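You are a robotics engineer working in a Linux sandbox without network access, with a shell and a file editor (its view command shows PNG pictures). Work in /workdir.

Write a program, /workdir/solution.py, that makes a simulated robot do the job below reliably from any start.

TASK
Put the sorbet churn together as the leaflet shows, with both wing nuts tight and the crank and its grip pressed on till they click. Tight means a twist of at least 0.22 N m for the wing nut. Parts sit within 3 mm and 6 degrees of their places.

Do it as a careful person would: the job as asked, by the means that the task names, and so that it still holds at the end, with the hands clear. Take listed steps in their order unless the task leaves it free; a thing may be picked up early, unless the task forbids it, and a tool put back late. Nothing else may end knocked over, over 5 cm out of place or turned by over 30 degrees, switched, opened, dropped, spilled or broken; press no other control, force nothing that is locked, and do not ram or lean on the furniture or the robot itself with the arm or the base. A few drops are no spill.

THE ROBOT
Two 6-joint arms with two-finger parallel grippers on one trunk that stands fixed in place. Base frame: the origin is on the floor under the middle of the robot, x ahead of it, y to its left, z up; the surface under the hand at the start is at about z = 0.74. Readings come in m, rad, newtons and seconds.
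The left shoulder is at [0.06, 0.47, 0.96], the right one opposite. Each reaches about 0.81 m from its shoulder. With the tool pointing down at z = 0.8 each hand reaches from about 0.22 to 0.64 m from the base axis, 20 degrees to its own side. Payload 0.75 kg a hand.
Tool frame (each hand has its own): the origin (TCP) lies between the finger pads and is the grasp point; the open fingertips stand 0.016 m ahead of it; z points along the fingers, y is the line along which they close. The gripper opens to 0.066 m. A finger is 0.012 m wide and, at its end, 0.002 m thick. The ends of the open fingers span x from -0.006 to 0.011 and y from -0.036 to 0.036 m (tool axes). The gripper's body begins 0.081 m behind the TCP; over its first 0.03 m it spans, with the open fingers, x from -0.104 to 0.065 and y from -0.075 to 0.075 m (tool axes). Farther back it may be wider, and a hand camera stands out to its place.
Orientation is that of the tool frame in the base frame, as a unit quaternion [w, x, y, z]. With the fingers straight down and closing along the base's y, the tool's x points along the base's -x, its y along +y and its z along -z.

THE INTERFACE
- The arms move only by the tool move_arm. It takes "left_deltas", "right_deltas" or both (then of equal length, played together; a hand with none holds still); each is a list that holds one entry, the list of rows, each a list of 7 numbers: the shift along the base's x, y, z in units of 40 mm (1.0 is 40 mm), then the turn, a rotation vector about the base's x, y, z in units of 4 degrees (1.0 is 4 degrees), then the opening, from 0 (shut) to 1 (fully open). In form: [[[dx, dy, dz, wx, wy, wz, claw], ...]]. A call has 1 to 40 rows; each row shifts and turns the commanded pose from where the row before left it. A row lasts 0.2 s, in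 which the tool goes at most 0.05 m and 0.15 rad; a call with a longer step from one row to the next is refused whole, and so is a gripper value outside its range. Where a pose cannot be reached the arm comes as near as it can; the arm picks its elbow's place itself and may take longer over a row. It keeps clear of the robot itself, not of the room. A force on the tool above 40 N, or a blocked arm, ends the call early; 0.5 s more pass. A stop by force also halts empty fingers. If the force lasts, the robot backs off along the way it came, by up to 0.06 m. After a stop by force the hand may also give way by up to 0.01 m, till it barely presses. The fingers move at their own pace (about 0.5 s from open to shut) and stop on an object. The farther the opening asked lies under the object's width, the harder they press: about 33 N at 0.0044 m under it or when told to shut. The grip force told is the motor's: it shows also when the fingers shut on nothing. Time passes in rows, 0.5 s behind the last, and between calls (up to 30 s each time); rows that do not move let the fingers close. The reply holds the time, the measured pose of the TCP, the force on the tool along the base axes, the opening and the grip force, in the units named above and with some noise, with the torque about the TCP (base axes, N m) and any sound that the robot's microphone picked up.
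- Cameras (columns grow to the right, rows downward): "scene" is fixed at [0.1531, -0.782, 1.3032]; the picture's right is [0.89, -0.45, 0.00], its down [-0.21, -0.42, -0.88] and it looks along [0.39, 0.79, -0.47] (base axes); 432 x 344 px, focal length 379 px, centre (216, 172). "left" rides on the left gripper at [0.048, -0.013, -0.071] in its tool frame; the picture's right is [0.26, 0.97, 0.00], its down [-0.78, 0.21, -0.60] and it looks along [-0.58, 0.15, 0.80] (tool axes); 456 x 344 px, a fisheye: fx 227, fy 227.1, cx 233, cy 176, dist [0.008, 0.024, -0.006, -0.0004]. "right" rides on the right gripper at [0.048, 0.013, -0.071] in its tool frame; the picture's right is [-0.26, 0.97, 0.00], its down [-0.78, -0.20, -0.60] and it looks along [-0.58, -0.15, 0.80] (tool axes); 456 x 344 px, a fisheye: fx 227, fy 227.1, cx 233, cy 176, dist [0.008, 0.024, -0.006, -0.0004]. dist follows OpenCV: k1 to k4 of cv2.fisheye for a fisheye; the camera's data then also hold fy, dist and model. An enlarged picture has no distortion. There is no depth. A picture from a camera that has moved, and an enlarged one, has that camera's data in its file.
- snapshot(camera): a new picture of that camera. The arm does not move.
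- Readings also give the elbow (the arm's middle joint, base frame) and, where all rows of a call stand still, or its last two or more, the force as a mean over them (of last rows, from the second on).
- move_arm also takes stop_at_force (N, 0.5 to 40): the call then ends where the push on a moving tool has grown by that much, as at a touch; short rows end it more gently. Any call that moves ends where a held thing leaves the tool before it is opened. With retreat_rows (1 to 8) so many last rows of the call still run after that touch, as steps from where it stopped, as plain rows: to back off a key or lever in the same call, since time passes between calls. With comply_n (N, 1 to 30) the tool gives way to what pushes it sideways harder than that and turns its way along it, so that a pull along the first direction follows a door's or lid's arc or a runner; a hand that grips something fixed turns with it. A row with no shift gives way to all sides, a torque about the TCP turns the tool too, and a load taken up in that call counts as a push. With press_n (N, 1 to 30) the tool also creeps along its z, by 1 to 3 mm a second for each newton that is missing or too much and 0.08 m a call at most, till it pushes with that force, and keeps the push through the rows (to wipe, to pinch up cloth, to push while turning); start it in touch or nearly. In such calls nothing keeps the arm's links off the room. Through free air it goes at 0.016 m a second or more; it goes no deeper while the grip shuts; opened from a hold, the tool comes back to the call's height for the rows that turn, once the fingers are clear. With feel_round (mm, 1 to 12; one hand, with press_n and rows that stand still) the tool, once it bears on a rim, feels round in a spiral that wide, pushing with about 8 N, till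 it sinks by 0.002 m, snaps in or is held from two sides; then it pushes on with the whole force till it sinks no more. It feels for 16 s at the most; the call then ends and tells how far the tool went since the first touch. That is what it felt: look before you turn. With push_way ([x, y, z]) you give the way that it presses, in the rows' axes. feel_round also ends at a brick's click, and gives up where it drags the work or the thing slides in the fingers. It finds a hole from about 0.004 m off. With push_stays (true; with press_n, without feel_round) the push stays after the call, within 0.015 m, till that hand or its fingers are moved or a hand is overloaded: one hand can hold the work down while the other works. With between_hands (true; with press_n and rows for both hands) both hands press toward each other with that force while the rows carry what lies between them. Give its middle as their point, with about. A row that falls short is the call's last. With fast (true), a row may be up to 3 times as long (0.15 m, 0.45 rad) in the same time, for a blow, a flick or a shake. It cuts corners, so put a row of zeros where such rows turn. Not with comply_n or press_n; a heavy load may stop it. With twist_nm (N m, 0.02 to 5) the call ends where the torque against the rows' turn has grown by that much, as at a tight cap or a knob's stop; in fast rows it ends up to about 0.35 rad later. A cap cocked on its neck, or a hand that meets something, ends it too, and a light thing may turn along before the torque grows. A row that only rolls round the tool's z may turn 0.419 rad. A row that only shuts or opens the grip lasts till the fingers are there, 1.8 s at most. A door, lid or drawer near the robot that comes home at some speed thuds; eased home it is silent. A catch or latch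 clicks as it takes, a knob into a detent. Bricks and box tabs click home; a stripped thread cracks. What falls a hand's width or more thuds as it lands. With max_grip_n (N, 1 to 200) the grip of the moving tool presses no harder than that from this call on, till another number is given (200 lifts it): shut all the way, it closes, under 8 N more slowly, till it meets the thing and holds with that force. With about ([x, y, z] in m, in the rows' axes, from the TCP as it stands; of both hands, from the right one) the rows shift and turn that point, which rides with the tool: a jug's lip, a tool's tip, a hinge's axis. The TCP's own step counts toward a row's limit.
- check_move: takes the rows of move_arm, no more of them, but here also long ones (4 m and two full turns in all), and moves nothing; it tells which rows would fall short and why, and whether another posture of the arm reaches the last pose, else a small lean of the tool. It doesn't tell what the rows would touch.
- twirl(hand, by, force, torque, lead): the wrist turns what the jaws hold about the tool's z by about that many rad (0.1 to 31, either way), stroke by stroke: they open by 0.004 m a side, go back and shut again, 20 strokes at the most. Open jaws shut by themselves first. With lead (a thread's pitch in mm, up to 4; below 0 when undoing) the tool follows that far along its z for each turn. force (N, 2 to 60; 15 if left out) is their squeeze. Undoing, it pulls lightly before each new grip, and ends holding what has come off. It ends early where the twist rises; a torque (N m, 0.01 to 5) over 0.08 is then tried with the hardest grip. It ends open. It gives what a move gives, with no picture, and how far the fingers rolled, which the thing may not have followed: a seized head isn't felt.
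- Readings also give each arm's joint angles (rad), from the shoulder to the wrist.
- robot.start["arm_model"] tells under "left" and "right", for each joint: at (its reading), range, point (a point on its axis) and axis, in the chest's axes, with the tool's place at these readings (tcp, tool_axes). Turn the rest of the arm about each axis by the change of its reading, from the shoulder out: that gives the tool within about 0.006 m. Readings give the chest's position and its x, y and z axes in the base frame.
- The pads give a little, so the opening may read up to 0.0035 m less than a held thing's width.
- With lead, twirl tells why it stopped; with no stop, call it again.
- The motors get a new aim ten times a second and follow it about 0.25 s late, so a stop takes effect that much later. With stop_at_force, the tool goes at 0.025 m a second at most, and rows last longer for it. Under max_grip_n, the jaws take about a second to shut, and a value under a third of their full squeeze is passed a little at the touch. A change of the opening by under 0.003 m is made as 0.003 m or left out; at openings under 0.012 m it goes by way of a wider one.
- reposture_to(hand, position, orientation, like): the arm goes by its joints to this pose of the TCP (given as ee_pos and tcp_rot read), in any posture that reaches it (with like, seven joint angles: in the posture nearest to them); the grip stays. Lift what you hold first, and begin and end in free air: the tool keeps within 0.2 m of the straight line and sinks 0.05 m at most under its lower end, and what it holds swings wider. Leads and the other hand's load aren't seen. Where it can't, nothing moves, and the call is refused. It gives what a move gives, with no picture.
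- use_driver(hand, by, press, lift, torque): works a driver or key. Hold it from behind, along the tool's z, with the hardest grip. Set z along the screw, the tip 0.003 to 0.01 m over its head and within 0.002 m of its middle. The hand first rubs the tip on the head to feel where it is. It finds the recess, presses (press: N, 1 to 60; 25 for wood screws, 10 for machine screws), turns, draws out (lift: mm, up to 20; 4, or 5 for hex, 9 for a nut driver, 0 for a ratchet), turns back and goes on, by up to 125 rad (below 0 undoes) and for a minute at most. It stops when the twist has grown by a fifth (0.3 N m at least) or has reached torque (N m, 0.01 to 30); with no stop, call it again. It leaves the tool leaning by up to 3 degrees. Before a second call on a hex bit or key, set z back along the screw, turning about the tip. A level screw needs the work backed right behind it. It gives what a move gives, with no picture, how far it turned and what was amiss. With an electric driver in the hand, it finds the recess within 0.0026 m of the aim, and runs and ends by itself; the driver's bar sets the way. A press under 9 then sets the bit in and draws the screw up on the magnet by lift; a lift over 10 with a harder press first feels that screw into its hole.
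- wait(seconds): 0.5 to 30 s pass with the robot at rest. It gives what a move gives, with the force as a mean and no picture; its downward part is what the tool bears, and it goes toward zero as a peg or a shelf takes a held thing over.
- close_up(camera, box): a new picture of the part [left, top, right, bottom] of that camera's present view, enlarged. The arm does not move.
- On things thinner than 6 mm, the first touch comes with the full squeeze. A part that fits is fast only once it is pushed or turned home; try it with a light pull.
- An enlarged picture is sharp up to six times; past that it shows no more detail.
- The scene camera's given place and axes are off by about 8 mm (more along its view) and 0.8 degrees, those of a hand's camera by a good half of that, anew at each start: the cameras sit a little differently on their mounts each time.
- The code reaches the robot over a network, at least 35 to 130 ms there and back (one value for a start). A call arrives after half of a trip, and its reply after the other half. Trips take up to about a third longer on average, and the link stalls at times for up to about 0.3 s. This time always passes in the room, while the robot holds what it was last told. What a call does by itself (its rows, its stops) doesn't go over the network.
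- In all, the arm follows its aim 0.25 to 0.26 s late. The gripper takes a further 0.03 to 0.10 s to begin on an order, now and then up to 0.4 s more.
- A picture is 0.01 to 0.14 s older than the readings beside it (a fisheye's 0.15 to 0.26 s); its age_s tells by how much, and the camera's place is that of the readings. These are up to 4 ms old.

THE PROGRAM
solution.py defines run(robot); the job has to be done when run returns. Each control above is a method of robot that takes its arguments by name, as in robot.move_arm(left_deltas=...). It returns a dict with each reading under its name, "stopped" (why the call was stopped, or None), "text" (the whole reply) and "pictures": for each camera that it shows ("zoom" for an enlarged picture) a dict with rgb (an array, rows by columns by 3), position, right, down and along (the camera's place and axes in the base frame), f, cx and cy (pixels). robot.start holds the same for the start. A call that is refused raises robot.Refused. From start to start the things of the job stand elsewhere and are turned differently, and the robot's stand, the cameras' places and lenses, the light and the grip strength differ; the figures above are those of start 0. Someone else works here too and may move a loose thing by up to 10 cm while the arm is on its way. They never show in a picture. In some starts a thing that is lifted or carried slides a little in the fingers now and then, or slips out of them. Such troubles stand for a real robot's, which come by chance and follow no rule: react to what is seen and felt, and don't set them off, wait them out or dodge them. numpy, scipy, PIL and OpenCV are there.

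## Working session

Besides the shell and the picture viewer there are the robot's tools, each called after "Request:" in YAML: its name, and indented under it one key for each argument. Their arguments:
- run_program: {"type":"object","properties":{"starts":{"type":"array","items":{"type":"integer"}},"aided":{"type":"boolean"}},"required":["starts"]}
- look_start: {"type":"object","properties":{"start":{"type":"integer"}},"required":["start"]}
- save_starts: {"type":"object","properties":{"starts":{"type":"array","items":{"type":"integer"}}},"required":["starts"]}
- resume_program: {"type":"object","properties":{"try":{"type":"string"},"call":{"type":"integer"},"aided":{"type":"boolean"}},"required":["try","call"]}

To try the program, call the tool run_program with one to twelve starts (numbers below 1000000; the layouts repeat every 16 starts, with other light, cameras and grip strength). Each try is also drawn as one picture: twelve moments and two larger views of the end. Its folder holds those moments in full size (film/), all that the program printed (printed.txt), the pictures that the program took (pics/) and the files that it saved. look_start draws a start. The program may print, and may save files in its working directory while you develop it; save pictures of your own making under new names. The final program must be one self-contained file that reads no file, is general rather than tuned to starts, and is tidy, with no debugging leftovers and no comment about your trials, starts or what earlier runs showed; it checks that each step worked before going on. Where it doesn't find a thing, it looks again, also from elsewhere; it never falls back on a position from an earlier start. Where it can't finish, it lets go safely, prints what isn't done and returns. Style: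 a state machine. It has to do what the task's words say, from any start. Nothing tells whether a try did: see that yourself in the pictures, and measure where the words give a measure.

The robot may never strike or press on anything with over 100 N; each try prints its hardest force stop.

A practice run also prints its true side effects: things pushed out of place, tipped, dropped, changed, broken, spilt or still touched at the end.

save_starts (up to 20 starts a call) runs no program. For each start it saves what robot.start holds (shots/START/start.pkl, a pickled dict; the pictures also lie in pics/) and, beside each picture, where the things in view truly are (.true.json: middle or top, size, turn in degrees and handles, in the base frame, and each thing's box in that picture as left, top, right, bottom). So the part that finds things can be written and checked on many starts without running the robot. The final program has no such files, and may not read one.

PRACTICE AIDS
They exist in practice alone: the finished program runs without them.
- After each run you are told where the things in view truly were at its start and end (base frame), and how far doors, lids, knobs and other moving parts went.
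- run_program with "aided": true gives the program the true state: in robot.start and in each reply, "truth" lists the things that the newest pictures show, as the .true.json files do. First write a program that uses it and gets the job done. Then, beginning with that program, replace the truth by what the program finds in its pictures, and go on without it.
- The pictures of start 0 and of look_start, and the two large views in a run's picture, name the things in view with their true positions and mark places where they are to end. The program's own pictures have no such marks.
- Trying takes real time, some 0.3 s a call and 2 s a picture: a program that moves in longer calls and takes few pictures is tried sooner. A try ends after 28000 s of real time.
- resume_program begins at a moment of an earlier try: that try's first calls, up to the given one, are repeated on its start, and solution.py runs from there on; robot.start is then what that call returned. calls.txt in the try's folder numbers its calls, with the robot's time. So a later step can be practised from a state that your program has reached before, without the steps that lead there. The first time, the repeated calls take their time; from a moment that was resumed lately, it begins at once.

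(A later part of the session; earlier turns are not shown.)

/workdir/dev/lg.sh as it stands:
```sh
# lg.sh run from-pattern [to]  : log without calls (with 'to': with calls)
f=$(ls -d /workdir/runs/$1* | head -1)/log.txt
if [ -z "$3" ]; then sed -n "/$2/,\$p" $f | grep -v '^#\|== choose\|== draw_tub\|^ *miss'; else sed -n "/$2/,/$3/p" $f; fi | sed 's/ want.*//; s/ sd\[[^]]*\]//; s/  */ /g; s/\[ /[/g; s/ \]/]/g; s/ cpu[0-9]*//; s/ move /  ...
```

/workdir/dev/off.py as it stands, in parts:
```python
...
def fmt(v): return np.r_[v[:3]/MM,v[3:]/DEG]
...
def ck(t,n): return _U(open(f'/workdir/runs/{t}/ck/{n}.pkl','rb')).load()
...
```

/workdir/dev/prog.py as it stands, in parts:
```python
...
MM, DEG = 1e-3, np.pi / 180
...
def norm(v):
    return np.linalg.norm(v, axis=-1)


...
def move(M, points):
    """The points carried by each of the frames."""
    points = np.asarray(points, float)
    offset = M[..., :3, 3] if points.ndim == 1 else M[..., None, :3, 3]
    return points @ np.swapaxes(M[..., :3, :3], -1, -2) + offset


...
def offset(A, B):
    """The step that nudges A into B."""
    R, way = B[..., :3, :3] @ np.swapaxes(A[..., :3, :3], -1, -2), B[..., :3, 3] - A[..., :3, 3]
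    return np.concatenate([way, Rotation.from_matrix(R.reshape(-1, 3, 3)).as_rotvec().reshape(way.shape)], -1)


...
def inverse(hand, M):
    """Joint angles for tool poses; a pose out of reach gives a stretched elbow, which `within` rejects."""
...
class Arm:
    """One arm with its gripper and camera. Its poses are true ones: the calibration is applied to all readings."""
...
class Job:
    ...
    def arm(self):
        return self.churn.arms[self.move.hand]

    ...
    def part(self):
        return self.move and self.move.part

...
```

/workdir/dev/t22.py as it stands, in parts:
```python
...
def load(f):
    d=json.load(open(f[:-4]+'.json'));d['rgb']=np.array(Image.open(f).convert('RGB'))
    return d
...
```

```bash
cd /workdir && grep "fit" runs/040_start3/log.txt | head -40 | sed 's/ sd\[[^]]*\]//; s/  */ /g' | cut -c1-130; cat dev/m.py
```

```text
 fit1 #4 tub q0.35 n287 d[-1.5 6. -1.6 2.9 0.4 5.9] at[556.5 -12. 738.4] y56.5
 fit2 #4 tub q0.34 n298 d[-6. 4. 0.7 2.5 1.8 -0.5] at[552. -14. 740.7] y140.1
 fit3 #5 tub q0.37 n693 d[-8.2 -2.2 5.4 -0.2 2.1 -1.4] at[548.4 -14.2 743.8] y55.1
 fit4 #8 tub q0.33 n277 d[12.3 6.4 -7.1 3. -4.9 2. ] at[565.7 -8.4 732.9] y53.1
 fit5 #8 tub q0.35 n300 d[ 4.6 1.9 -3.8 1.4 -2. 1.8] at[558. -12.9 736.2] y142.8
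 fit6 #11 tub q0.29 n330 d[ 8.5 9. -9. -1. -3.4 -1.4] at[563.9 -13.8 731. ] y61.7
 fit7 #11 tub q0.33 n352 d[ 2.4 1.4 -2.5 0.5 -0.6 -1.6] at[557.9 -21.4 737.5] y151.4
 fit8 #14 tub q0.38 n321 d[ 0.4 1.1 -2. 0.8 -0. 0.7] at[549.8 -11.7 738. ] y57.7
 fit9 #14 tub q0.34 n366 d[ 1.2 0.4 -2.2 0.4 -0.4 1. ] at[550.6 -12.4 737.8] y148.0
 fit10 #15 tub q0.36 n692 d[-2.2 -2.4 2.1 -0.7 0.6 -0.4] at[547.6 -14.1 740.1] y57.3
 fit11 #18 tub q0.30 n341 d[ 6.5 7.8 -5.4 1.5 -1.9 -0.9] at[581.5 -37.6 734.6] y59.5
 fit12 #18 tub q0.33 n381 d[ 3. 5.4 -3.6 1.3 -0.9 -3.7] at[578.1 -40. 736.4] y146.7
 fit13 #21 tub q0.35 n345 d[ 0.6 -0.2 -2.4 0.7 -0.6 -3. ] at[577.6 -41.6 737.6] y45.4
 fit14 #21 tub q0.37 n302 d[ 2.5 -0. -3.2 0.8 -1.3 0.8] at[579.5 -41.5 736.8] y139.2
 fit15 #24 tub q0.35 n327 d[ 1.2 1. -3.5 0.8 0.5 0.4] at[572.2 -42.4 736.5] y48.7
 fit16 #24 tub q0.35 n339 d[ 1.1 0.7 -3.5 0.6 0.5 -0.1] at[572.1 -42.8 736.5] y138.2
 fit17 #27 tub q0.35 n259 d[13.7 3.7 -8. 1.4 -5.5 2.1] at[590.8 -39.8 732. ] y50.6
 fit18 #27 tub q0.32 n297 d[12. 5.4 -8. 2.5 -4.7 1.9] at[589. -38. 732.] y140.1
 fit19 #28 tub q0.30 n574 d[-2. 1.2 -0.7 0.4 0.6 -0.7] at[588.7 -38.6 731.3] y49.8
 fit20 #31 tub q0.36 n277 d[ 2.4 4.8 -4.5 2. -0.9 -0.2] at[572.5 -41.8 735.5] y58.7
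 fit21 #31 tub q0.35 n311 d[ 2.6 5.8 -5. 2.4 -0.9 -0.5] at[572.8 -40.7 735. ] y148.4
 fit22 #32 tub q0.37 n658 d[-7.9 -3.9 3.8 -1.2 2.8 0.9] at[564.6 -45.8 739.3] y59.6
 fit23 #35 tub q0.36 n327 d[ 2.2 -1. -1.8 -0.6 -0.7 0. ] at[575. -51.3 738.2] y54.7
 fit24 #35 tub q0.38 n340 d[ 2.5 -0.8 -2. -0.5 -0.8 0.1] at[575.3 -51.2 738. ] y144.8
 fit25 #38 tub q0.36 n338 d[-1.4 -1.1 -1.9 -0.6 0.1 -3.3] at[569.4 -47.5 738.1] y51.4
 fit26 #38 tub q0.35 n366 d[-1.2 -1.3 -2. -0.7 0. -2.1] at[569.6 -47.7 738. ] y142.6
 fit27 #39 tub q0.37 n728 d[-1.3 0.1 0.6 0.1 0.3 2.4] at[568.1 -47.4 738.7] y53.8
 fit28 #42 tub q0.30 n352 d[ 2.4 7.9 -5.9 1.7 -0.2 -3.9] at[570.2 -47.8 734.1] y58.0
 fit29 #42 tub q0.32 n373 d[ 2.6 7.1 -5.7 1.6 -0.2 -3.3] at[570.4 -48.7 734.3] y148.6
 fit30 #45 tub q0.33 n351 d[-1. 1.4 -1.6 1.2 0. -2.5] at[572.8 -46.3 738.4] y53.4
 fit31 #45 tub q0.32 n404 d[-1. 1.1 -1.5 1.1 0.1 -1.5] at[572.8 -46.7 738.5] y144.4
 fit32 #46 tub q0.31 n724 d[-0.9 -1.4 1.1 -0.4 0.3 0.3] at[571.9 -47.7 739.5] y53.7
 fit33 #49 tub q0.36 n354 d[ 0.9 1.6 -4.3 -0.2 -0.1 -1.1] at[571.1 -51.9 735.7] y48.0
 fit34 #49 tub q0.37 n370 d[ 0.9 1.5 -4.4 -0.2 -0.2 -1. ] at[571.2 -51.9 735.6] y138.1
 fit35 #52 tub q0.35 n311 d[ 2.8 1.6 -2.3 1. -1.1 0.7] at[575.1 -43.9 737.7] y49.8
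 fit36 #52 tub q0.34 n346 d[ 2.6 2.4 -2.5 1.3 -0.9 -0.4] at[574.9 -43.1 737.5] y138.7
 fit37 #53 tub q0.34 n684 d[-3. -2. 1.4 -0.4 1. 1.5] at[572. -45.9 739.1] y51.3
 fit38 #81 tub q0.27 n348 d[15.9 -8.1 -9. -4. -6.9 4.6] at[603.6 -64.4 731. ] y65.6
 fit39 #81 tub q0.21 n348 d[ 8.5 -3.3 -5.3 -2.4 -4.7 -2. ] at[596.2 -59.5 734.7] y149.0
 fit40 #82 tub q0.23 n756 d[ 0.5 -0.8 -1.2 -0.4 -0.1 0.4] at[604.1 -65.2 729.8] y66.0
import cv2,numpy as np,glob,sys
ims=[];run=sys.argv[1]
for n in map(int,sys.argv[2:]):
    im=cv2.imread(glob.glob(f'/workdir/runs/{run}*/fits/{n:03d}_*.jpg')[0])
    for k in range(0,im.shape[1],456): ims.append(cv2.putText(im[:,k:k+456].copy(),str(n),(3,14),0,.5,(0,255,255)))
cols=min(len(ims),3 if len(ims) in(5,6,9) else 4);ims+=[ims[0]*0]*(-len(ims)%cols)
cv2.imwrite('/workdir/v/a.png',np.vstack([np.hstack(ims[i:i+cols]) for i in range(0,len(ims),cols)]))
```

```bash
cd /workdir && python3 dev/m.py 040_start3 1 3 && cp v/a.png v/b.png; for s in 0 1 2 4 5 6 7 10 13; do echo -n "$s: "; grep "fit.* tub" runs/040_start$s/log.txt | head -30 | sed 's/.* q\([0-9.]*\) .*/\1/' | tr '\n' ' '; echo; done
```

```text
0: 0.46 0.33 0.51 0.52 0.46 0.52 0.53 0.42 0.53 0.50 0.41 0.51 0.50 0.37 0.51 0.49 0.42 0.50 0.49 0.41 0.48 0.53 0.47 0.53 0.51 0.41 0.51 0.58 0.46 0.58 
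1: 0.33 0.46 0.48 0.51 0.45 0.50 0.53 0.45 0.54 0.55 0.43 0.55 0.54 0.41 0.54 0.53 0.42 0.55 0.54 0.46 0.56 0.52 0.44 0.52 0.49 0.45 0.51 0.58 0.49 0.56 
2: 0.52 0.42 0.54 0.59 0.50 0.58 0.52 0.44 0.51 0.52 0.43 0.54 0.53 0.43 0.54 0.54 0.42 0.53 0.53 0.49 0.54 0.52 0.44 0.52 0.38 0.32 0.51 0.60 0.51 0.60 
4: 0.28 0.28 0.25 0.30 0.29 0.25 0.50 0.43 0.50 0.52 0.44 0.52 0.52 0.49 0.53 0.52 0.44 0.54 0.49 0.44 0.50 0.56 0.49 0.52 0.49 0.42 0.51 0.61 0.47 0.62 
5: 0.48 0.38 0.50 0.50 0.41 0.51 0.52 0.45 0.55 0.50 0.42 0.51 0.50 0.42 0.51 0.52 0.45 0.51 0.50 0.44 0.50 0.51 0.47 0.52 0.51 0.43 0.51 0.60 0.48 0.59 
6: 0.49 0.38 0.51 0.55 0.47 0.57 0.50 0.41 0.51 0.52 0.41 0.52 0.52 0.40 0.53 0.53 0.38 0.52 0.58 0.47 0.57 0.47 0.38 0.50 0.50 0.43 0.51 0.50 0.40 0.49 
7: 0.39 0.47 0.47 0.50 0.42 0.50 0.50 0.39 0.50 0.49 0.40 0.48 0.49 0.39 0.51 0.58 0.48 0.57 0.46 0.40 0.47 0.48 0.38 0.48 0.51 0.41 0.50 0.49 0.38 0.49 
10: 0.49 0.39 0.51 0.59 0.53 0.58 0.55 0.43 0.55 0.51 0.38 0.49 0.50 0.40 0.51 0.48 0.41 0.50 0.49 0.41 0.49 0.59 0.50 0.59 0.53 0.40 0.53 0.58 0.50 0.58 
13: 0.48 0.37 0.51 0.48 0.40 0.48 0.50 0.39 0.51 0.48 0.38 0.48 0.52 0.39 0.52 0.51 0.39 0.52 0.51 0.39 0.51 0.51 0.43 0.50 0.49 0.42 0.50 0.50 0.27 0.50 
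```

View /workdir/v/b.png

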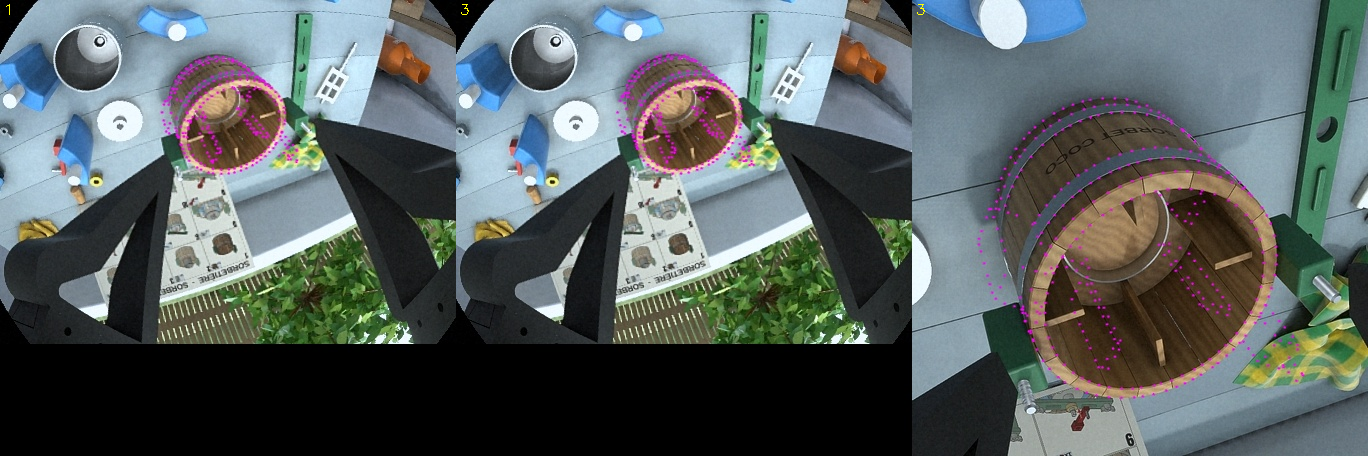

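```bash
cd /workdir && for s in 2 6 10 13; do echo "--- $s"; grep -B4 "was refused" runs/040_start$s/log.txt | sed 's/ want.*//; s/ sd\[[^]]*\]//; s/  */ /g' | cut -c1-170; done; tail -3 runs/040_start13/calls.txt | cut -c1-300
```

```text
--- 2
 CHECK bush miss[ 0.6 0.2 0.2 -0.2 -0.1 -0.4] mid[380.6 -76.8 925.1] tub[380.1 -76.9] y142.6 truth[('bush', [0.384, -0.076, 0.925], -71.0, 0)][('tub', [0.383, -0.075, 0.8
== choose #755 cpu104
== choose #755 cpu104
== pick nut right cost0.0 lean0/0 [ 484.1 -384.9]->[291.4 -8.5] #755 cpu104
 TROUBLE pick a move was refused: row 8 steps farther than a row can; nothing moved
--
 fit414 #1015 nut q0.09 n231 d[ 3. -3.2 0. 0. -0. 7. ] at[ 571.2 -109. 740. ] y89.9
 fit415 #1015 nut q0.08 n196 d[ 3.2 2.6 0. -0. -0. 1.7] at[ 558.3 -120. 749.9] y-84.5
 fit416 #1015 nut q0.04 n222 d[ 6.9 -0. 0. 0. 0. 0.4] at[ 588.2 -125. 749.9] y94.2
 fit417 #1015 nut q0.09 n195 d[ 2.9 -1.2 0. 0. -0. -4.4] at[583.1 -75. 762. ] y-89.8
 TROUBLE recover a move was refused: row 10 steps farther than a row can; nothing moved
--- 6
 fit102 #140 can q0.68 n222 d[ 0.2 -0.8 -3.1 -0.3 0.1 0. ] at[ 570.2 -494.8 736.9] y-60.0
== choose #140 cpu44
== draw_tub #140 cpu44
== pick lid right cost3.0 lean0/0 [ 477.4 -186.8]->[ 578. -294.] #140 cpu44
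 TROUBLE pick a move was refused: row 6 steps farther than a row can; nothing moved
--- 10
 miss[-0.1 -0.9 0.7 0.2 -0.4 0.3]
#467 t612 wait r {'seconds': 0.5} n1 d[0 0 0] p[ 558.7 -545.2 937. ] F[3.1, -0.9, -10.6] T0.07 q0.92 gap20.4 ['stops so far: 1, the hardest at 40 N']
 fit180 #468 pack q0.41 n407 d[-0.7 0.1 2.6 -0. 0.6 0.1] at[ 560.9 -546.7 792.2] y-90.3
== insert #468 cpu80
 TROUBLE insert a move was refused: row 21 steps farther than a row can; nothing moved
--- 13
 miss[-2.6 -1.1 2.3 0.2 -0.4 -0.1]
 fit175 #440 pack q0.41 n450 d[ 0.9 0.9 1.3 -0. -0.1 1.1] at[ 619.1 -192.6 794.3] y81.8
== insert #440 cpu76
#441 t574 move l n9 d[-42.4 193.2 143.8] p[ 341.3 191.9 1130. ] F[11.1, -6.0, 4.3] T0.06 q-0.65 gap66.0 
 TROUBLE insert a move was refused: row 19 steps farther than a row can; nothing moved
--
 miss[-3.2 -0.3 -2.2 0.6 0.3 -0.2]
 fit305 #792 nut q0.61 n247 d[0.8 0.3 0. 0.7 0.2 0.7] at[ 471. -332.8 797.3] y-0.5
== insert #792 cpu105
#793 t975 move r n11 d[-28.5 182.1 142.3] p[ 449.7 -149.4 968.2] F[-15.6, -12.3, -3.6] T-0.03 q-0.01 gap18.9 
 TROUBLE insert a move was refused: row 1 steps farther than a row can; nothing moved
1054 1354.6 s wait
1055 1354.7 s close_up
1056 1355.1 s close_up
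```

```bash
cd /workdir && cat > dev/t53.py <<'E'
exec(open('/workdir/dev/off.py').read())
np.set_printoptions(precision=3)
class Done(Exception):pass
def play(s,aims,**o):
    st=offset(np.concatenate([[s.aim],aims[:-1]]),aims)
    print(s.hand,len(aims),norm(st[:,:3]).max().round(3),norm(st[:,3:]).round(3),s.slop)
    if norm(st[:,3:]).max()>.149 or norm(st[:,:3]).max()>.0499: print(norm(st[:,:3]),offset(s.read,s.aim),s.q,inverse(s.hand,aims));raise Done
    s.aim=s.read=aims[-1];return {'stopped':None}
Arm.play=play
for r,n in(('040_start2',755),('040_start6',140),('040_start10',468)):
    j=ck(r,n);print(j.state)
    try: getattr(j,j.state)()
    except (Done,AttributeError): pass
E
python3 dev/t53.py 2>&1 | cut -c1-200 | head -70; grep -A3 "^#79[3-6]" runs/040_start13/log.txt | cut -c1-200 | head
```

```text
pick
right 16 0.051 [0.037 0.063 0.094 0.095 0.096 0.097 0.035 0.098 0.07  0.065 0.061 0.056 0.052 0.047 0.029 0.014] [0.923 1.127 0.538 0.546 0.33  0.585]
[0.014 0.024 0.036 0.036 0.036 0.036 0.028 0.051 0.036 0.036 0.036 0.036 0.036 0.036 0.024 0.012] [-0.002 -0.     0.009  0.024 -0.009  0.007] [ 0.904  0.476  1.094 -0.052  1.477  0.523] [[ 0.874  0.43
 [ 0.842  0.426  1.107 -0.07   1.468  0.47 ]
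 [ 0.793  0.408  1.105 -0.117  1.474  0.501]
 [ 0.744  0.39   1.103 -0.164  1.48   0.533]
 [ 0.695  0.372  1.101 -0.212  1.486  0.564]
 [ 0.647  0.354  1.099 -0.259  1.493  0.595]
 [ 0.597  0.348  1.133 -0.274  1.469  0.577]
 [ 0.547  0.396  1.207 -0.235  1.401  0.486]
 [ 0.496  0.41   1.281 -0.197  1.333  0.394]
 [ 0.446  0.424  1.355 -0.16   1.265  0.302]
 [ 0.394  0.439  1.43  -0.122  1.196  0.21 ]
 [ 0.342  0.453  1.506 -0.083  1.126  0.116]
 [ 0.29   0.468  1.583 -0.044  1.056  0.021]
 [ 0.236  0.482  1.661 -0.005  0.985 -0.075]
 [ 0.2    0.492  1.714  0.022  0.936 -0.14 ]
 [ 0.182  0.497  1.741  0.036  0.912 -0.173]]
pick
right 12 0.052 [0.038 0.06  0.087 0.084 0.058 0.119 0.088 0.088 0.087 0.086 0.057 0.028] [0.825 1.    0.881 0.825 0.921 1.21 ]
[0.014 0.025 0.037 0.037 0.034 0.052 0.037 0.036 0.036 0.036 0.024 0.012] [-0.    -0.001  0.013 -0.014 -0.035 -0.   ] [ 0.037  0.592  1.173 -0.005  1.361 -0.016] [[ 0.074  0.548  1.191 -0.044  1.303 -
 [ 0.131  0.547  1.181 -0.088  1.27   0.005]
 [ 0.213  0.547  1.166 -0.152  1.223  0.093]
 [ 0.291  0.546  1.152 -0.212  1.178  0.175]
 [ 0.359  0.552  1.147 -0.252  1.142  0.232]
 [ 0.399  0.596  1.192 -0.212  1.134  0.192]
 [ 0.439  0.611  1.226 -0.174  1.126  0.156]
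 [ 0.481  0.627  1.261 -0.137  1.118  0.12 ]
 [ 0.522  0.643  1.296 -0.098  1.109  0.083]
 [ 0.565  0.659  1.331 -0.06   1.101  0.046]
 [ 0.593  0.67   1.355 -0.033  1.095  0.021]
 [ 0.607  0.676  1.368 -0.02   1.092  0.008]]
insert
right 26 0.052 [0.028 0.057 0.086 0.086 0.087 0.088 0.088 0.089 0.09  0.09  0.091 0.092 0.092 0.093 0.094 0.095 0.095 0.096 0.097 0.096 0.1   0.066 0.067 0.068 0.046 0.023] [1.103 1.253 0.92  0.33  0.
[0.01  0.02  0.03  0.03  0.03  0.03  0.03  0.03  0.03  0.03  0.03  0.03  0.03  0.03  0.03  0.03  0.03  0.03  0.03  0.029 0.052 0.03  0.03  0.03  0.02  0.01 ] [ 0.001 -0.     0.022  0.02  -0.063  0.02 
 [-0.049  0.309  1.499 -0.149  0.98   0.824]
 [-0.006  0.3    1.471 -0.121  0.997  0.771]
 [ 0.036  0.291  1.443 -0.094  1.014  0.718]
 [ 0.079  0.282  1.415 -0.067  1.031  0.665]
 [ 0.12   0.274  1.387 -0.04   1.047  0.613]
 [ 0.162  0.265  1.359 -0.013  1.064  0.561]
 [ 0.203  0.257  1.331  0.013  1.081  0.509]
 [ 0.244  0.249  1.303  0.039  1.097  0.457]
 [ 0.285  0.24   1.275  0.066  1.114  0.406]
 [ 0.326  0.233  1.248  0.092  1.131  0.354]
 [ 0.366  0.225  1.22   0.117  1.148  0.303]
 [ 0.406  0.217  1.192  0.143  1.165  0.252]
 [ 0.446  0.21   1.163  0.169  1.182  0.201]
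 [ 0.486  0.202  1.135  0.194  1.2    0.15 ]
 [ 0.526  0.195  1.106  0.22   1.217  0.1  ]
 [ 0.565  0.188  1.077  0.245  1.235  0.049]
 [ 0.605  0.181  1.048  0.27   1.254 -0.002]
 [ 0.645  0.175  1.019  0.295  1.272 -0.052]
 [ 0.684  0.169  0.989  0.32   1.29  -0.101]
 [ 0.695  0.237  1.022  0.273  1.278 -0.087]
 [ 0.705  0.275  1.04   0.228  1.272 -0.075]
 [ 0.716  0.315  1.058  0.183  1.267 -0.062]
 [ 0.727  0.354  1.077  0.138  1.261 -0.048]
 [ 0.734  0.381  1.089  0.107  1.258 -0.039]
 [ 0.738  0.395  1.095  0.092  1.256 -0.034]]
#793 t975 move r  n11 d[-28.5 182.1 142.3] p[ 449.7 -149.4  968.2] F[-15.6, -12.3, -3.6] T-0.03 q-0.01 gap18.9 
  TROUBLE insert a move was refused: row 1 steps farther than a row can; nothing moved
== recover #794 cpu105
#795 t976 move r  n2 d[ 0.2  0.2 15.5] p[ 449.8 -149.5  984.5] F[-15.7, -12.2, -5.9] T-0.04 q-0.01 gap18.9 
     miss[-0.1  0.2 -0.1 -0.   0.  -0.3] want[-0.   0.3 -3.6] got[-0.   0.3 -3.6] lead[ 0.1  1.2 -0.3]>[ 0.1  1.2 -0.3]
  fit306 #797 nut q0.59 n246 d[-0.3 -0.2  0.1 -0.   0.5 -0.1] sd[0.3 0.2 0.5 0.5 0.5 0.2] at[ 444.6 -149.9  966.1] y40.6
== insert #797 cpu105
```

```bash
cd /workdir && W=200 sh dev/lg.sh 040_start7 "== screw #699" "== pick nut" | grep -v "^ fit.* q0.[0-3]" | sed 's/\[.stops so far[^]]*\]//' | awk 'NR<32 || /fit/ || NR>88' | cut -c1-200
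```

```text
== screw #699
#700 t864 r {'press_n': 3 'push_way': [0 0 -1]} n5 d[0 0 0] p[275.5 -8.7 953.6] F[-1.9 -3.9 7.5] T0.0 q-0.01 gap18.8 
#701 t868 r {'twist_nm': 0.15 'press_n': 3 'push_way': [0 0 -1]} n11 d[0 0 0] p[275.2 -9.9 952.9] F[-4.5 -9.5 0.2] T0.03 q3.00 gap18.8 
#702 t869 r n1 d[0 0 0] p[275.5 -9 952.8] F[-1.4 -3.4 1.7] T0.01 q3.01 gap51.8 
#703 t870 wait r {'seconds': 0.5} n1 d[0 0 0] p[275.6 -8.9 952.8] F[-0.2 -4.8 0.9] T0.01 q3.01 gap51.8 
 fit302 #704 nut q0.52 n246 d[0 -3.6 -1 0 -0.2 1.1] at[285.1 -17.9 929.1] y-103.5
#705 t873 r n8 d[0 0 0] p[275.3 -8.3 952.7] F[-5.5 -10.1 -1.4] T0.02 q-0.16 gap51.8 
#706 t873 r n1 d[-0.6 -2.2 18.7] p[277.3 -8.7 959.9] F[9.7 19.3 1.4] T0.0 q-0.17 gap51.8  miss[-2.8 -2.1 -8.3 -0.8 0.3 -0.1]
#707 t874 r n1 d[-2.8 -2 -14.6] p[274.5 -11.8 951.6] F[6.6 11.4 2.5] T0.04 q-0.17 gap51.8  miss[0 1 -0.1 -0.1 0.1 -0.2]
#708 t875 r n1 d[0 0 0] p[274.2 -12.2 951.1] F[-3.5 -7.9 -0.5] T-0.05 q-0.17 gap18.2 
#709 t878 r {'twist_nm': 0.12} n11 d[0 0 0] p[271.6 -8.8 950.5] F[5.6 12.4 -0.6] T0.08 q2.99 gap18.2 
#710 t879 r n1 d[0 0 0] p[271.8 -9.1 950.4] F[6.8 13.0 1.0] T-0.01 q3.00 gap52.1 
#711 t880 wait r {'seconds': 0.5} n1 d[0 0 0] p[271.8 -9.3 950.4] F[6.3 12.6 -0.3] T0.05 q3.00 gap52.1 
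 fit303 #712 nut q0.53 n243 d[-4 -2.7 -0.3 0 -0.4 2.4] at[281.1 -20.6 928.8] y77.6
#713 t882 r n8 d[0 0 0] p[271.5 -11.7 950] F[-0.5 -1.5 -4.0] T-0.03 q-0.17 gap52.1 
#714 t883 r n1 d[0.8 -2.5 10.2] p[271.8 -12.7 955.8] F[8.4 17.9 2.2] T0.0 q-0.19 gap52.1  miss[-1.3 -0.8 -4.6 -0.5 0.4 -0.3]
#715 t884 r n1 d[-2.6 -0.3 -15] p[270.1 -13.4 953.5] F[1.8 2.7 3.4] T0.05 q-0.18 gap52.1  miss[0.4 -0.1 -2.2 -0.3 -0.1 -0.1]
#716 t885 r n1 d[0 0 0] p[270.5 -14 952] F[-0.3 -2.9 2.4] T-0.02 q-0.18 gap18.8 
#717 t889 r {'twist_nm': 0.12} n11 d[0 0 0] p[269.5 -12.2 951.3] F[0.4 1.5 0.5] T0.02 q3.00 gap18.8 
#718 t890 r n1 d[0 0 0] p[269.2 -13 951.2] F[-1.6 -2.7 -0.9] T-0.01 q3.01 gap51.8 
#719 t891 wait r {'seconds': 0.5} n1 d[0 0 0] p[269.2 -13.1 951.2] F[-2.0 -3.2 0.0] T-0.01 q3.01 gap51.8 
 fit304 #720 nut q0.55 n242 d[-1.6 -1.4 -1 0 -0.1 -0.2] at[279.5 -21.9 927.8] y-105.1
#721 t894 r n8 d[0 0 0] p[269.4 -13.9 952.1] F[-1.0 -1.7 -0.4] T0.0 q-0.13 gap51.8 
#722 t895 r n1 d[0 0 0] p[269.2 -13.8 952] F[-3.1 -4.9 0.7] T0.01 q-0.13 gap18.8 
#723 t899 r {'twist_nm': 0.12} n11 d[0 0 0] p[269.4 -13.3 951.3] F[2.4 5.1 1.9] T0.07 q2.99 gap18.8 
#724 t900 r n1 d[0 0 0] p[269.4 -13.4 951.2] F[3.0 5.3 2.9] T0.01 q3.00 gap51.8 
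#725 t901 wait r {'seconds': 0.5} n1 d[0 0 0] p[269.4 -13.5 951] F[1.4 4.4 2.7] T0.08 q3.00 gap51.8 
 fit305 #726 nut q0.55 n239 d[-0.1 -0.3 -0.8 -0.1 0.1 0.3] at[279.4 -22.2 927] y76.6
#727 t903 r n8 d[0 0 0] p[269.3 -14.1 950.9] F[-2.1 -1.8 -1.5] T-0.02 q-0.15 gap51.8 
#728 t904 r n1 d[0 0 0] p[269.4 -13.9 950.6] F[5.3 10.1 5.4] T-0.01 q-0.15 gap18.8 
 fit306 #732 nut q0.55 n242 d[-0.1 -0.3 -0.5 0.1 0.1 0.1] at[279.3 -22.5 926.5] y-103.7
 fit307 #740 nut q0.54 n231 d[-3.1 -1.9 -0.4 0 -0.1 1.8] at[276.2 -24.3 926.1] y76.7
 fit308 #747 nut q0.55 n242 d[-1.7 -1.7 -0.5 0.1 0 -0] at[274.5 -26.1 925.6] y-104.5
 fit309 #755 nut q0.53 n251 d[-3.2 -2.8 -0.6 0 -0.3 0.2] at[271.3 -28.9 925.1] y75.1
 fit310 #763 nut q0.52 n250 d[-1.5 -1.3 -0.6 0.1 0 0.3] at[269.8 -30.2 924.4] y-103.8
 fit311 #769 nut q0.58 n230 d[-1.5 -1.2 -0.9 0.1 0 0.1] at[268.3 -31.4 923.5] y76.0
 fit312 #777 nut q0.55 n244 d[-2.7 -2.7 -0.2 0 -0.2 0.4] at[265.6 -34.1 923.3] y-103.6
 fit313 #784 nut q0.56 n240 d[-1.3 -1.3 -1 -0.1 -0.1 0.3] at[264.3 -35.4 922.4] y76.8
#786 t988 r n1 d[-0.8 -1.7 -0.7] p[254.4 -28.7 943.9] F[7.4 16.3 0.1] T-0.01 q-0.15 gap51.8  miss[-0.7 0.1 0.8 0.3 -0.1 -0.1]
#787 t989 r n1 d[0 0 0] p[253.9 -28.7 943.8] F[7.7 16.1 1.2] T0.03 q-0.15 gap18.8 
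#788 t990 r {'twist_nm': 0.12} n11 d[0 0 0] p[251.4 -29.2 943.9] F[4.1 7.3 2.5] T-0.13 q0.53 gap17.5 ['stops so far: 1 the hardest at 40 N' 'stopped in row 3 (right hand): the torque grew by the amoun
#789 t991 r n1 d[0 0 0] p[251.5 -28.9 943.7] F[3.8 7.5 2.6] T0.04 q0.52 gap52.5 
#790 t992 r n1 d[0.6 1.5 12.7] p[251.7 -28.4 951.3] F[-2.0 -4.8 -4.8] T-0.02 q0.51 gap52.5  miss[-0.3 -0.5 2.4 0.3 -0.1 -0.1]
#791 t993 wait r {'seconds': 0.5} n1 d[0 0 0] p[251.8 -28.3 951.8] F[-0.9 -4.9 -5.3] T-0.06 q0.51 gap52.5 
 fit315 #792 nut q0.52 n237 d[0.6 1.8 0 0.2 -0.1 7] at[264.8 -33.6 922.3] y59.5
 fit316 #792 nut q0.51 n237 d[0.5 1.9 -0.1 0.2 -0.2 -8.1] at[264.8 -33.5 922.3] y59.4
 fit317 #792 nut q0.52 n241 d[0.6 2 -0.2 0.2 -0.3 -23] at[264.8 -33.5 922.2] y59.5
#793 t995 r n1 d[0 0 0] p[251.3 -28.4 952.8] F[-0.7 -2.3 -2.4] T0.01 q0.16 gap52.5 
#794 t996 r n1 d[4.2 -0.5 -23.7] p[255.4 -29 942] F[-0.5 1.0 7.2] T0.02 q0.14 gap52.5  miss[-1.1 2.4 2.6 0.6 -0.5 -0.3]
#795 t996 r n1 d[-1.9 4.3 13.1] p[255.6 -28.2 942.1] F[-0.1 -1.6 -2.9] T0.03 q0.15 gap52.5  miss[-1.3 1.6 2.5 0.3 -0.2 0.1]
#796 t997 r n1 d[-1.4 1.4 8.3] p[254.1 -25.6 943.8] F[2.0 2.6 -6.9] T0.01 q0.15 gap52.5  miss[0.2 -1.1 0.8 -0.2 -0.1 0.1]
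#797 t998 r n1 d[0 0 0] p[254.9 -25.5 944.5] F[7.1 13.4 0.2] T0.03 q0.15 gap18.8 
#798 t1007 r {'twist_nm': 0.34} n40 d[0 0 0] p[256.4 -26.5 944.8] F[4.5 9.9 6.1] T0.02 q0.93 gap18.8 ['stops so far: 1 the hardest at 40 N' 'stopped in row 29 (right hand): the torque grew by the amou
#799 t1008 r n1 d[0 0 0] p[256.5 -26.4 944.7] F[3.1 6.1 2.5] T0.04 q0.93 gap51.8 
#800 t1009 r n1 d[-0.4 -0.5 10] p[255.8 -27.4 948.6] F[-1.3 -3.8 -4.0] T0.01 q0.93 gap51.8  miss[0.6 1 6.1 0.5 -0.3 0.1]
#801 t1010 wait r {'seconds': 0.5} n1 d[0 0 0] p[255.8 -27.5 950.1] F[-1.8 -4.8 -3.9] T-0.02 q0.93 gap51.8 
 fit323 #802 nut q0.52 n249 d[0.1 -0.5 0.6 0.5 -0.2 23.4] at[264.9 -33.9 922.8] y53.5
 fit324 #802 nut q0.52 n248 d[0.1 -0.4 0.6 0.5 -0.2 8.5] at[264.9 -33.9 922.8] y53.5
 fit325 #802 nut q0.53 n244 d[0.1 -0.4 0.5 0.5 -0.2 -6.4] at[264.9 -33.9 922.7] y53.7
 fit326 #802 nut q0.52 n245 d[0.2 -0.3 0.4 0.4 -0.2 -21.3] at[265 -33.8 922.6] y53.8
#803 t1012 r n6 d[-1 -0.9 55] p[254.9 -27.2 999.2] F[0.9 2.4 -5.4] T-0.02 q0.92 gap51.8  miss[0.7 -0.3 5.9 0.8 -0.6 -0.2]
== check #803
#804 t1013 wait r {'seconds': 0.5} n1 d[0 0 0] p[254.8 -27.3 1000.3] F[-0.6 1.9 -4.9] T0.0 q0.92 gap51.8 
 TROUBLE check the tub is not where it was
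== recover #806
#807 t1016 r n6 d[1.4 1.7 37.9] p[256.9 -25.2 1050.3] F[-8.0 -16.0 -7.8] T-0.05 q0.92 gap51.8  miss[-1.9 -2.3 5 0.4 -0.3 0]
#808 t1020 l n19 d[-149.3 474.2 19.8] p[184.4 672.8 1141.7] F[1.7 1.5 -3.1] T-0.04 q-0.02 gap65.7 
#809 t1022 r n6 d[56.4 -104 46.6] p[315.9 -125.2 1090.9] F[9.3 11.1 6.6] T-0.03 q0.24 gap51.8 
#810 t1024 wait r {'seconds': 0.5} n1 d[0 0 0] p[315.7 -125.2 1090.7] F[8.4 12.4 6.0] T0.0 q0.24 gap51.8 
 fit332 #811 whole q0.46 n392 d[0.6 1 -0.1 -0.1 0 0.9] at[362.6 -88.4 739.9] y150.6
 fit334 #811 whole q0.45 n387 d[-11.4 -2.8 -0.1 0 0 8.5] at[362.6 -88.2 739.9] y150.7
 fit335 #812 whole q0.44 n839 d[-0.1 -0.1 0.2 -0.1 0.1 0.1] at[362.5 -88.5 740.1] y150.8
== choose #812
== choose #812
== pick nut right cost0.4 lean0/0 [292.9 -548.5]->[460.9 -141.7] #812
```

```bash
cd /workdir && W=170 sh dev/lg.sh 040_start0 "== screw #836" "== recover" | grep -v "wait" | sed 's/\[.stops so far[^]]*\]//' | tail -24; echo; W=170 sh dev/lg.sh 040_start2 "== screw #931" "== recover" | grep -v "wait" | sed 's/\[.stops so far[^]]*\]//' | tail -32
```

```text
== screw #836
#837 t964 r {'press_n': 3 'push_way': [0 0 -1]} n5 d[0 0 0] p[335.8 -15.6 945.6] F[3.1 6.8 10.5] T-0.08 q-1.40 gap18.9 
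#838 t968 r {'twist_nm': 0.15 'press_n': 3 'push_way': [0 0 -1]} n11 d[0 0 0] p[336.9 -17.1 944.3] F[0.3 0.3 4.7] T0.0 q1.73 gap18.9 ['stops so far: 1 the hardest at 40 N
#839 t968 r n1 d[0 0 0] p[337.6 -16.1 944.1] F[2.1 4.5 3.5] T-0.01 q1.74 gap51.9 
 fit350 #841 nut q0.48 n232 d[1 -4.4 -0.5 0 0.5 0.3] at[339.4 -20.5 929.1] y-42.6
#842 t972 r n8 d[0 0 0] p[336.7 -16.1 943.1] F[2.9 4.9 2.7] T-0.02 q-1.46 gap51.9 
#843 t973 r n2 d[3.4 -1 19.2] p[341.1 -17.7 948.8] F[6.5 10.8 -2.6] T-0.02 q-1.47 gap51.9  miss[-1.4 -0.8 -1.8 -0.1 0.4 -0.3]
#844 t974 r n1 d[-1.8 -1.3 -3.4] p[340.7 -18.1 949.2] F[5.5 8.3 -2.4] T0.01 q-1.47 gap51.9  miss[-1 -0.4 -2.2 -0.2 0.3 -0.3]
#845 t975 r n1 d[0 0 0] p[340.5 -18.9 949.6] F[8.2 13.0 -0.5] T-0.01 q-1.47 gap17.7 
#846 t980 r {'twist_nm': 0.12} n15 d[0 0 0] p[332.5 -11.5 949.4] F[6.1 12.9 -0.5] T0.04 q2.87 gap13.2 
#847 t981 r n1 d[0 0 0] p[339 -17.5 949.7] F[3.2 5.7 -2.8] T0.01 q2.88 gap52.2 
 fit351 #849 nut q0.11 n244 d[-3.1 0 2.8 0 -0.1 -2.5] at[336.3 -20.5 931.9] y66.6
 fit352 #849 nut q0.09 n248 d[-2.7 2.6 2.5 -0.1 0 14.6] at[336.7 -17.9 931.6] y98.6
 fit353 #849 nut q0.11 n248 d[-1.6 -2.6 2.7 -0.1 -0.1 5.9] at[337.9 -23.1 931.8] y104.8
 fit354 #849 nut q0.07 n241 d[-2 -2.2 1 0.1 0 6.7] at[337.5 -22.7 930.1] y120.6
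 fit355 #849 nut q0.07 n241 d[-1.6 -2.6 1.9 0 -0.1 -6.8] at[337.8 -23.1 930.9] y122.2
 fit356 #849 nut q0.12 n244 d[-3.1 0 1.9 0.1 -0.1 16.5] at[336.3 -20.6 931] y65.7
 fit357 #849 nut q0.05 n247 d[-3 -0.8 3.8 0 0 1.1] at[336.5 -21.4 932.9] y30.4
 fit358 #849 nut q0.05 n233 d[-0.1 -1.7 2.3 0.1 0 -23.6] at[339.3 -22.3 931.4] y135.5
 TROUBLE screw the nut is not where it was
== recover #849


== screw #931
#932 t1208 r {'press_n': 3 'push_way': [0 0 -1]} n5 d[0 0 0] p[470.1 -138.1 953.6] F[6.4 4.9 10.3] T0.01 q-0.38 gap19.0 
#933 t1211 r {'twist_nm': 0.15 'press_n': 3 'push_way': [0 0 -1]} n11 d[0 0 0] p[470.9 -136.9 952.6] F[5.9 4.3 14.9] T0.03 q2.76 gap19.0 
#934 t1212 r n2 d[0 0 7.2] p[470.6 -137 952.7] F[-11.7 -8.9 -2.5] T0.05 q2.76 gap19.0 
#935 t1213 r n1 d[0 0 0] p[468.6 -138.7 948.8] F[-15.6 -11.7 -3.8] T-0.03 q2.77 gap52.0 
 fit359 #937 nut q0.58 n248 d[-0.7 -1.6 -0.6 0.3 0.3 1] at[469.6 -138.6 929.7] y-122.5
#938 t1216 r n8 d[0 0 0] p[472.1 -134.6 942.4] F[6.3 5.8 -4.6] T-0.32 q-0.37 gap51.5 
#939 t1217 r n1 d[0.8 -4.3 32] p[470.3 -142.4 966.1] F[6.2 5.7 -3.6] T-0.01 q-0.44 gap52.0  miss[-0.1 4.3 -12.5 -0.3 0.7 -1.6]
#940 t1218 r n1 d[0.7 7.2 -23.3] p[470.6 -140.4 957.7] F[-10.4 -8.2 -0.8] T0.06 q-0.41 gap52.0  miss[-0.3 2.3 -4 -0.1 0.1 -0.1]
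#941 t1219 r n1 d[-0.1 2 -4.1] p[470.2 -138.3 952.6] F[-13.7 -10.7 -1.7] T0.0 q-0.41 gap52.0  miss[0.1 0.2 1.1 0.1 -0.2 -0]
#942 t1220 r n1 d[0 0 0] p[474.4 -138.4 952.7] F[-11.5 -10.3 -0.3] T0.02 q-0.41 gap5.0 
#943 t1222 r {'twist_nm': 0.12} n11 d[0 0 0] p[486.2 -156.9 952.1] F[5.3 3.6 1.8] T-0.05 q0.72 gap5.0 ['stopped in row 5 (right hand): the torque grew by the amount asked
#944 t1223 r n1 d[0 0 0] p[485.7 -157.3 952.2] F[-10.5 -7.7 -4.0] T0.01 q0.71 gap51.7 
#945 t1224 r n1 d[-0.1 -0.1 13.2] p[485.4 -157.8 959.4] F[-5.0 -4.8 -5.4] T-0.02 q0.71 gap51.7  miss[0.3 0.5 2.8 0.1 -0.1 -0.2]
 fit360 #947 nut q0.09 n216 d[2.7 3.1 0.9 -0.1 0.1 6.5] at[472.3 -135.5 930.5] y179.5
 fit361 #947 nut q0.07 n182 d[3.7 2.4 1 0.1 0.1 16.7] at[473.3 -136.2 930.6] y-155.3
 fit362 #947 nut q0.08 n187 d[2 3.3 1.5 -0.1 0.1 8] at[471.5 -135.3 931.1] y-149.0
 fit363 #947 nut q0.09 n186 d[4 2.4 1.4 0 0.2 3.4] at[473.6 -136.2 931.1] y-138.6
 fit364 #947 nut q0.09 n188 d[3.6 2.7 1.4 0 0.1 -10.3] at[473.2 -135.9 931.1] y-137.2
 fit365 #947 nut q0.10 n218 d[1.4 -0.7 0.1 0 0.1 -12.1] at[471 -139.2 929.8] y141.0
 fit366 #947 nut q0.11 n216 d[1.5 -0.6 -0.2 0 0 7.7] at[471.1 -139.1 929.5] y140.7
 fit367 #947 nut q0.07 n221 d[3.3 0 1.9 0 0.1 -0.8] at[472.9 -138.6 931.5] y-97.7
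 TROUBLE screw the nut is not where it was
== recover #947
```

```bash
cd /workdir && cat > dev/t54.py <<'E'
exec(open('/workdir/dev/off.py').read())
import glob,re
for s in (0,1,2,4,5,6,7,10,13):
    r=f'040_start{s}';out={'left':[],'right':[]}
    for n in re.findall(r'== (?:insert|set_down) #(\d+)',open(f'/workdir/runs/{r}/log.txt').read()):
        j=ck(r,n)
        if j.state in('insert','set_down') and j.arm.load and j.part.name in('pack','nut','bush','lid'):
            c=move(j.arm.load.pose,(0,0,{'pack':.138,'nut':.011,'bush':.017,'lid':.022}[j.part.name]))/MM
            out[j.arm.hand].append(f'{j.part.name[0]}{c[0]:.1f},{c[1]:.1f}')
    for h,a in j.churn.arms.items(): print(s,h[0],a.calibration.errors[:6]/DEG,fmt(a.calibration.errors[6:]),' '.join(out[h][:14]))
E
python3 dev/t54.py
```

```text
0 r [ 0.  -0.5  0.2 -0.3  0.3  4.6] [-0.9 -1.1 -2.1 -0.3  0.2  0.2] l-0.5,-0.1 p0.4,0.1 p-1.8,0.4 p-0.5,-0.3 p0.2,-0.6 p-0.8,-0.5 p-2.1,-0.2 p-2.2,0.1 p-1.1,0.1 l-0.9,-0.1 b-0.7,-0.2 n-0.4,-0.2 n1.5,0.4 n-0.2,-0.2
0 l [-1.2 -0.2  0.3  3.7 -0.2 -2.3] [-3.8  0.3 -2.9 -0.3 -0.1  0.1] p-2.2,0.2
1 r [ 1.1  0.5 -0.5 -3.1  2.9  2.7] [ 7.3  6.1 -4.  -0.2  0.1  0. ] l-1.3,0.3 p-0.7,0.6 p-0.8,0.8 p0.9,0.3 p-0.3,0.7 p-2.1,0.3 p-0.4,0.7 p-0.8,0.4 l0.0,0.2 b-1.6,0.1 n-1.9,-0.1 n-0.7,0.4 n-0.2,0.1
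1 l [ 1.3  0.3 -0.2 -3.1  2.2 -2.3] [-0.5 -4.8  3.   0.2 -0.   0.2] p-0.8,0.0 p-0.4,0.0
2 r [ 0.5  0.3  0.  -1.4  0.2  4.6] [-1.4  1.6  2.8 -0.  -0.3  0.1] p-0.2,0.4 p-1.3,-0.2 p0.0,0.7 p-0.8,0.3 p-2.0,0.1 p-1.9,-0.3 p-0.7,0.6 l0.4,0.0 b-0.1,-0.3 n-3.1,0.1 n-1.5,0.2
2 l [ 0.9  0.2 -0.2 -1.7  0.2 -1.7] [-0.4  3.9  2.8  0.3 -0.5 -0. ] p-0.9,0.4
4 r [ 0.3  0.6 -0.7 -2.5  4.6  1.5] [ 2.3 -2.8 -0.2  0.6 -0.1  0.1] l1.1,0.2 p-1.0,0.5 p0.9,0.4 p0.0,0.2 p-0.9,0.0 p0.5,0.2 p-2.0,0.2 l-0.8,0.3 b0.4,0.2 n-0.4,0.3
4 l [-0.5 -0.1 -0.1  2.9  1.3  0.5] [-4.2  2.   5.5  0.   0.5 -0. ] p-0.7,0.3 p-0.5,0.0
5 r [ 0.9  0.2 -0.2 -3.  -0.7  1.8] [ 2.1  3.1 -0.3 -0.1  0.   0. ] p-0.8,0.0 p-0.8,0.3 p0.4,0.0 p-0.0,0.2 p-0.0,-0.3 p-1.4,-0.3 p-2.5,-0.5 p-2.4,-0.4 p-1.0,-0.1
5 l [ 0.5  0.2 -0.4 -0.5 -1.3  0. ] [ 3.6  0.2  2.5 -0.  -0.3 -0. ] p-2.3,0.7
6 r [ 0.   0.4 -0.2 -0.2  0.9  4.8] [-4.8  4.4 -2.6  0.1  0.1  0. ] l-0.0,0.2 p-0.3,0.6 p-0.9,0.2 p0.4,0.2 p0.3,0.0 p-1.8,0.2 p-0.4,0.3 p-2.7,0.1 l-1.0,0.0 b0.3,0.2 n-0.8,0.1 n0.4,0.3
6 l [ 0.9  0.5 -0.4 -2.6  1.   1.4] [ 1.4 -4.7  1.   0.3  0.   0. ] 
7 r [-0.   0.2 -0.1 -3.6  0.6 -3.3] [ 5.1 -4.3 -1.9 -0.  -0.4 -0. ] p-1.2,0.1 p-0.8,0.3 p-0.8,-0.2 p-1.0,0.2 p-2.3,0.2 p-0.9,-0.1 l0.3,0.3 b-2.1,0.4 n-0.4,-0.1 n-0.9,0.5
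7 l [ 0.1  0.3 -0.6  2.7 -3.5  0.7] [-1.9 -5.  -3.2 -0.4  0.5  0.1] 
10 r [ 1.3  0.5 -0.9 -3.3  1.4 -4. ] [ 3.3  3.2  3.4  0.2 -0.2 -0.2] p-0.3,-0.4 p-0.4,-0.2 p-0.5,0.2 p-1.4,0.1 p-1.6,0.0 p-0.6,0.6 p-1.3,0.7 p-1.6,0.6 p-0.5,-0.5 p-0.3,-0.5
10 l [ 0.1  0.2 -0.5 -0.5  1.6  1.4] [ 0.5  1.9  1.1 -0.  -0.1 -0.1] 
13 r [-0.3 -0.2  0.   1.1  0.4 -0.7] [ 4.5  0.  -1.4 -0.2  0.3 -0. ] p-1.3,-0.5 p-1.3,0.4 p-2.4,0.1 p-1.0,0.3 p-1.8,-0.3 p-2.5,-0.3 p-2.3,0.2 l-0.0,0.2 b-0.7,0.0 n-0.9,0.1 n-0.6,0.1 n-0.5,-0.1
13 l [ 0.1  0.1 -0.2 -0.1  0.4  3.9] [ 1.4  1.3 -5.1 -0.5  0.1 -0.2] p0.1,-0.1 p0.2,0.5
```

```bash
cd /workdir && python3 dev/m.py 040_start0 350 351 && cp v/a.png v/b.png && python3 dev/m.py 040_start2 359 360 && python3 -c "
import cv2,numpy as np
cv2.imwrite('v/b.png',np.hstack([cv2.imread('v/b.png'),cv2.imread('v/a.png')]))"; grep -n "^#84[2-7]" runs/040_start0/log.txt | cut -c1-150 | head -2; ls runs/040_start0 | head -20
```

```text
1447:#842 t972 move r  n8 d[0. 0. 0.] p[336.7 -16.1 943.1] F[2.9, 4.9, 2.7] T-0.02 q-1.46 gap51.9 ['stops so far: 1, the hardest at 40 N']
1448:#843 t973 move r  n2 d[ 3.4 -1.  19.2] p[341.1 -17.7 948.8] F[6.5, 10.8, -2.6] T-0.02 q-1.47 gap51.9 ['stops so far: 1, the hardest at 40 N']
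calls.txt
ck
film
film.png
fits
log.txt
map.png
pics
printed.txt
solution.py
```

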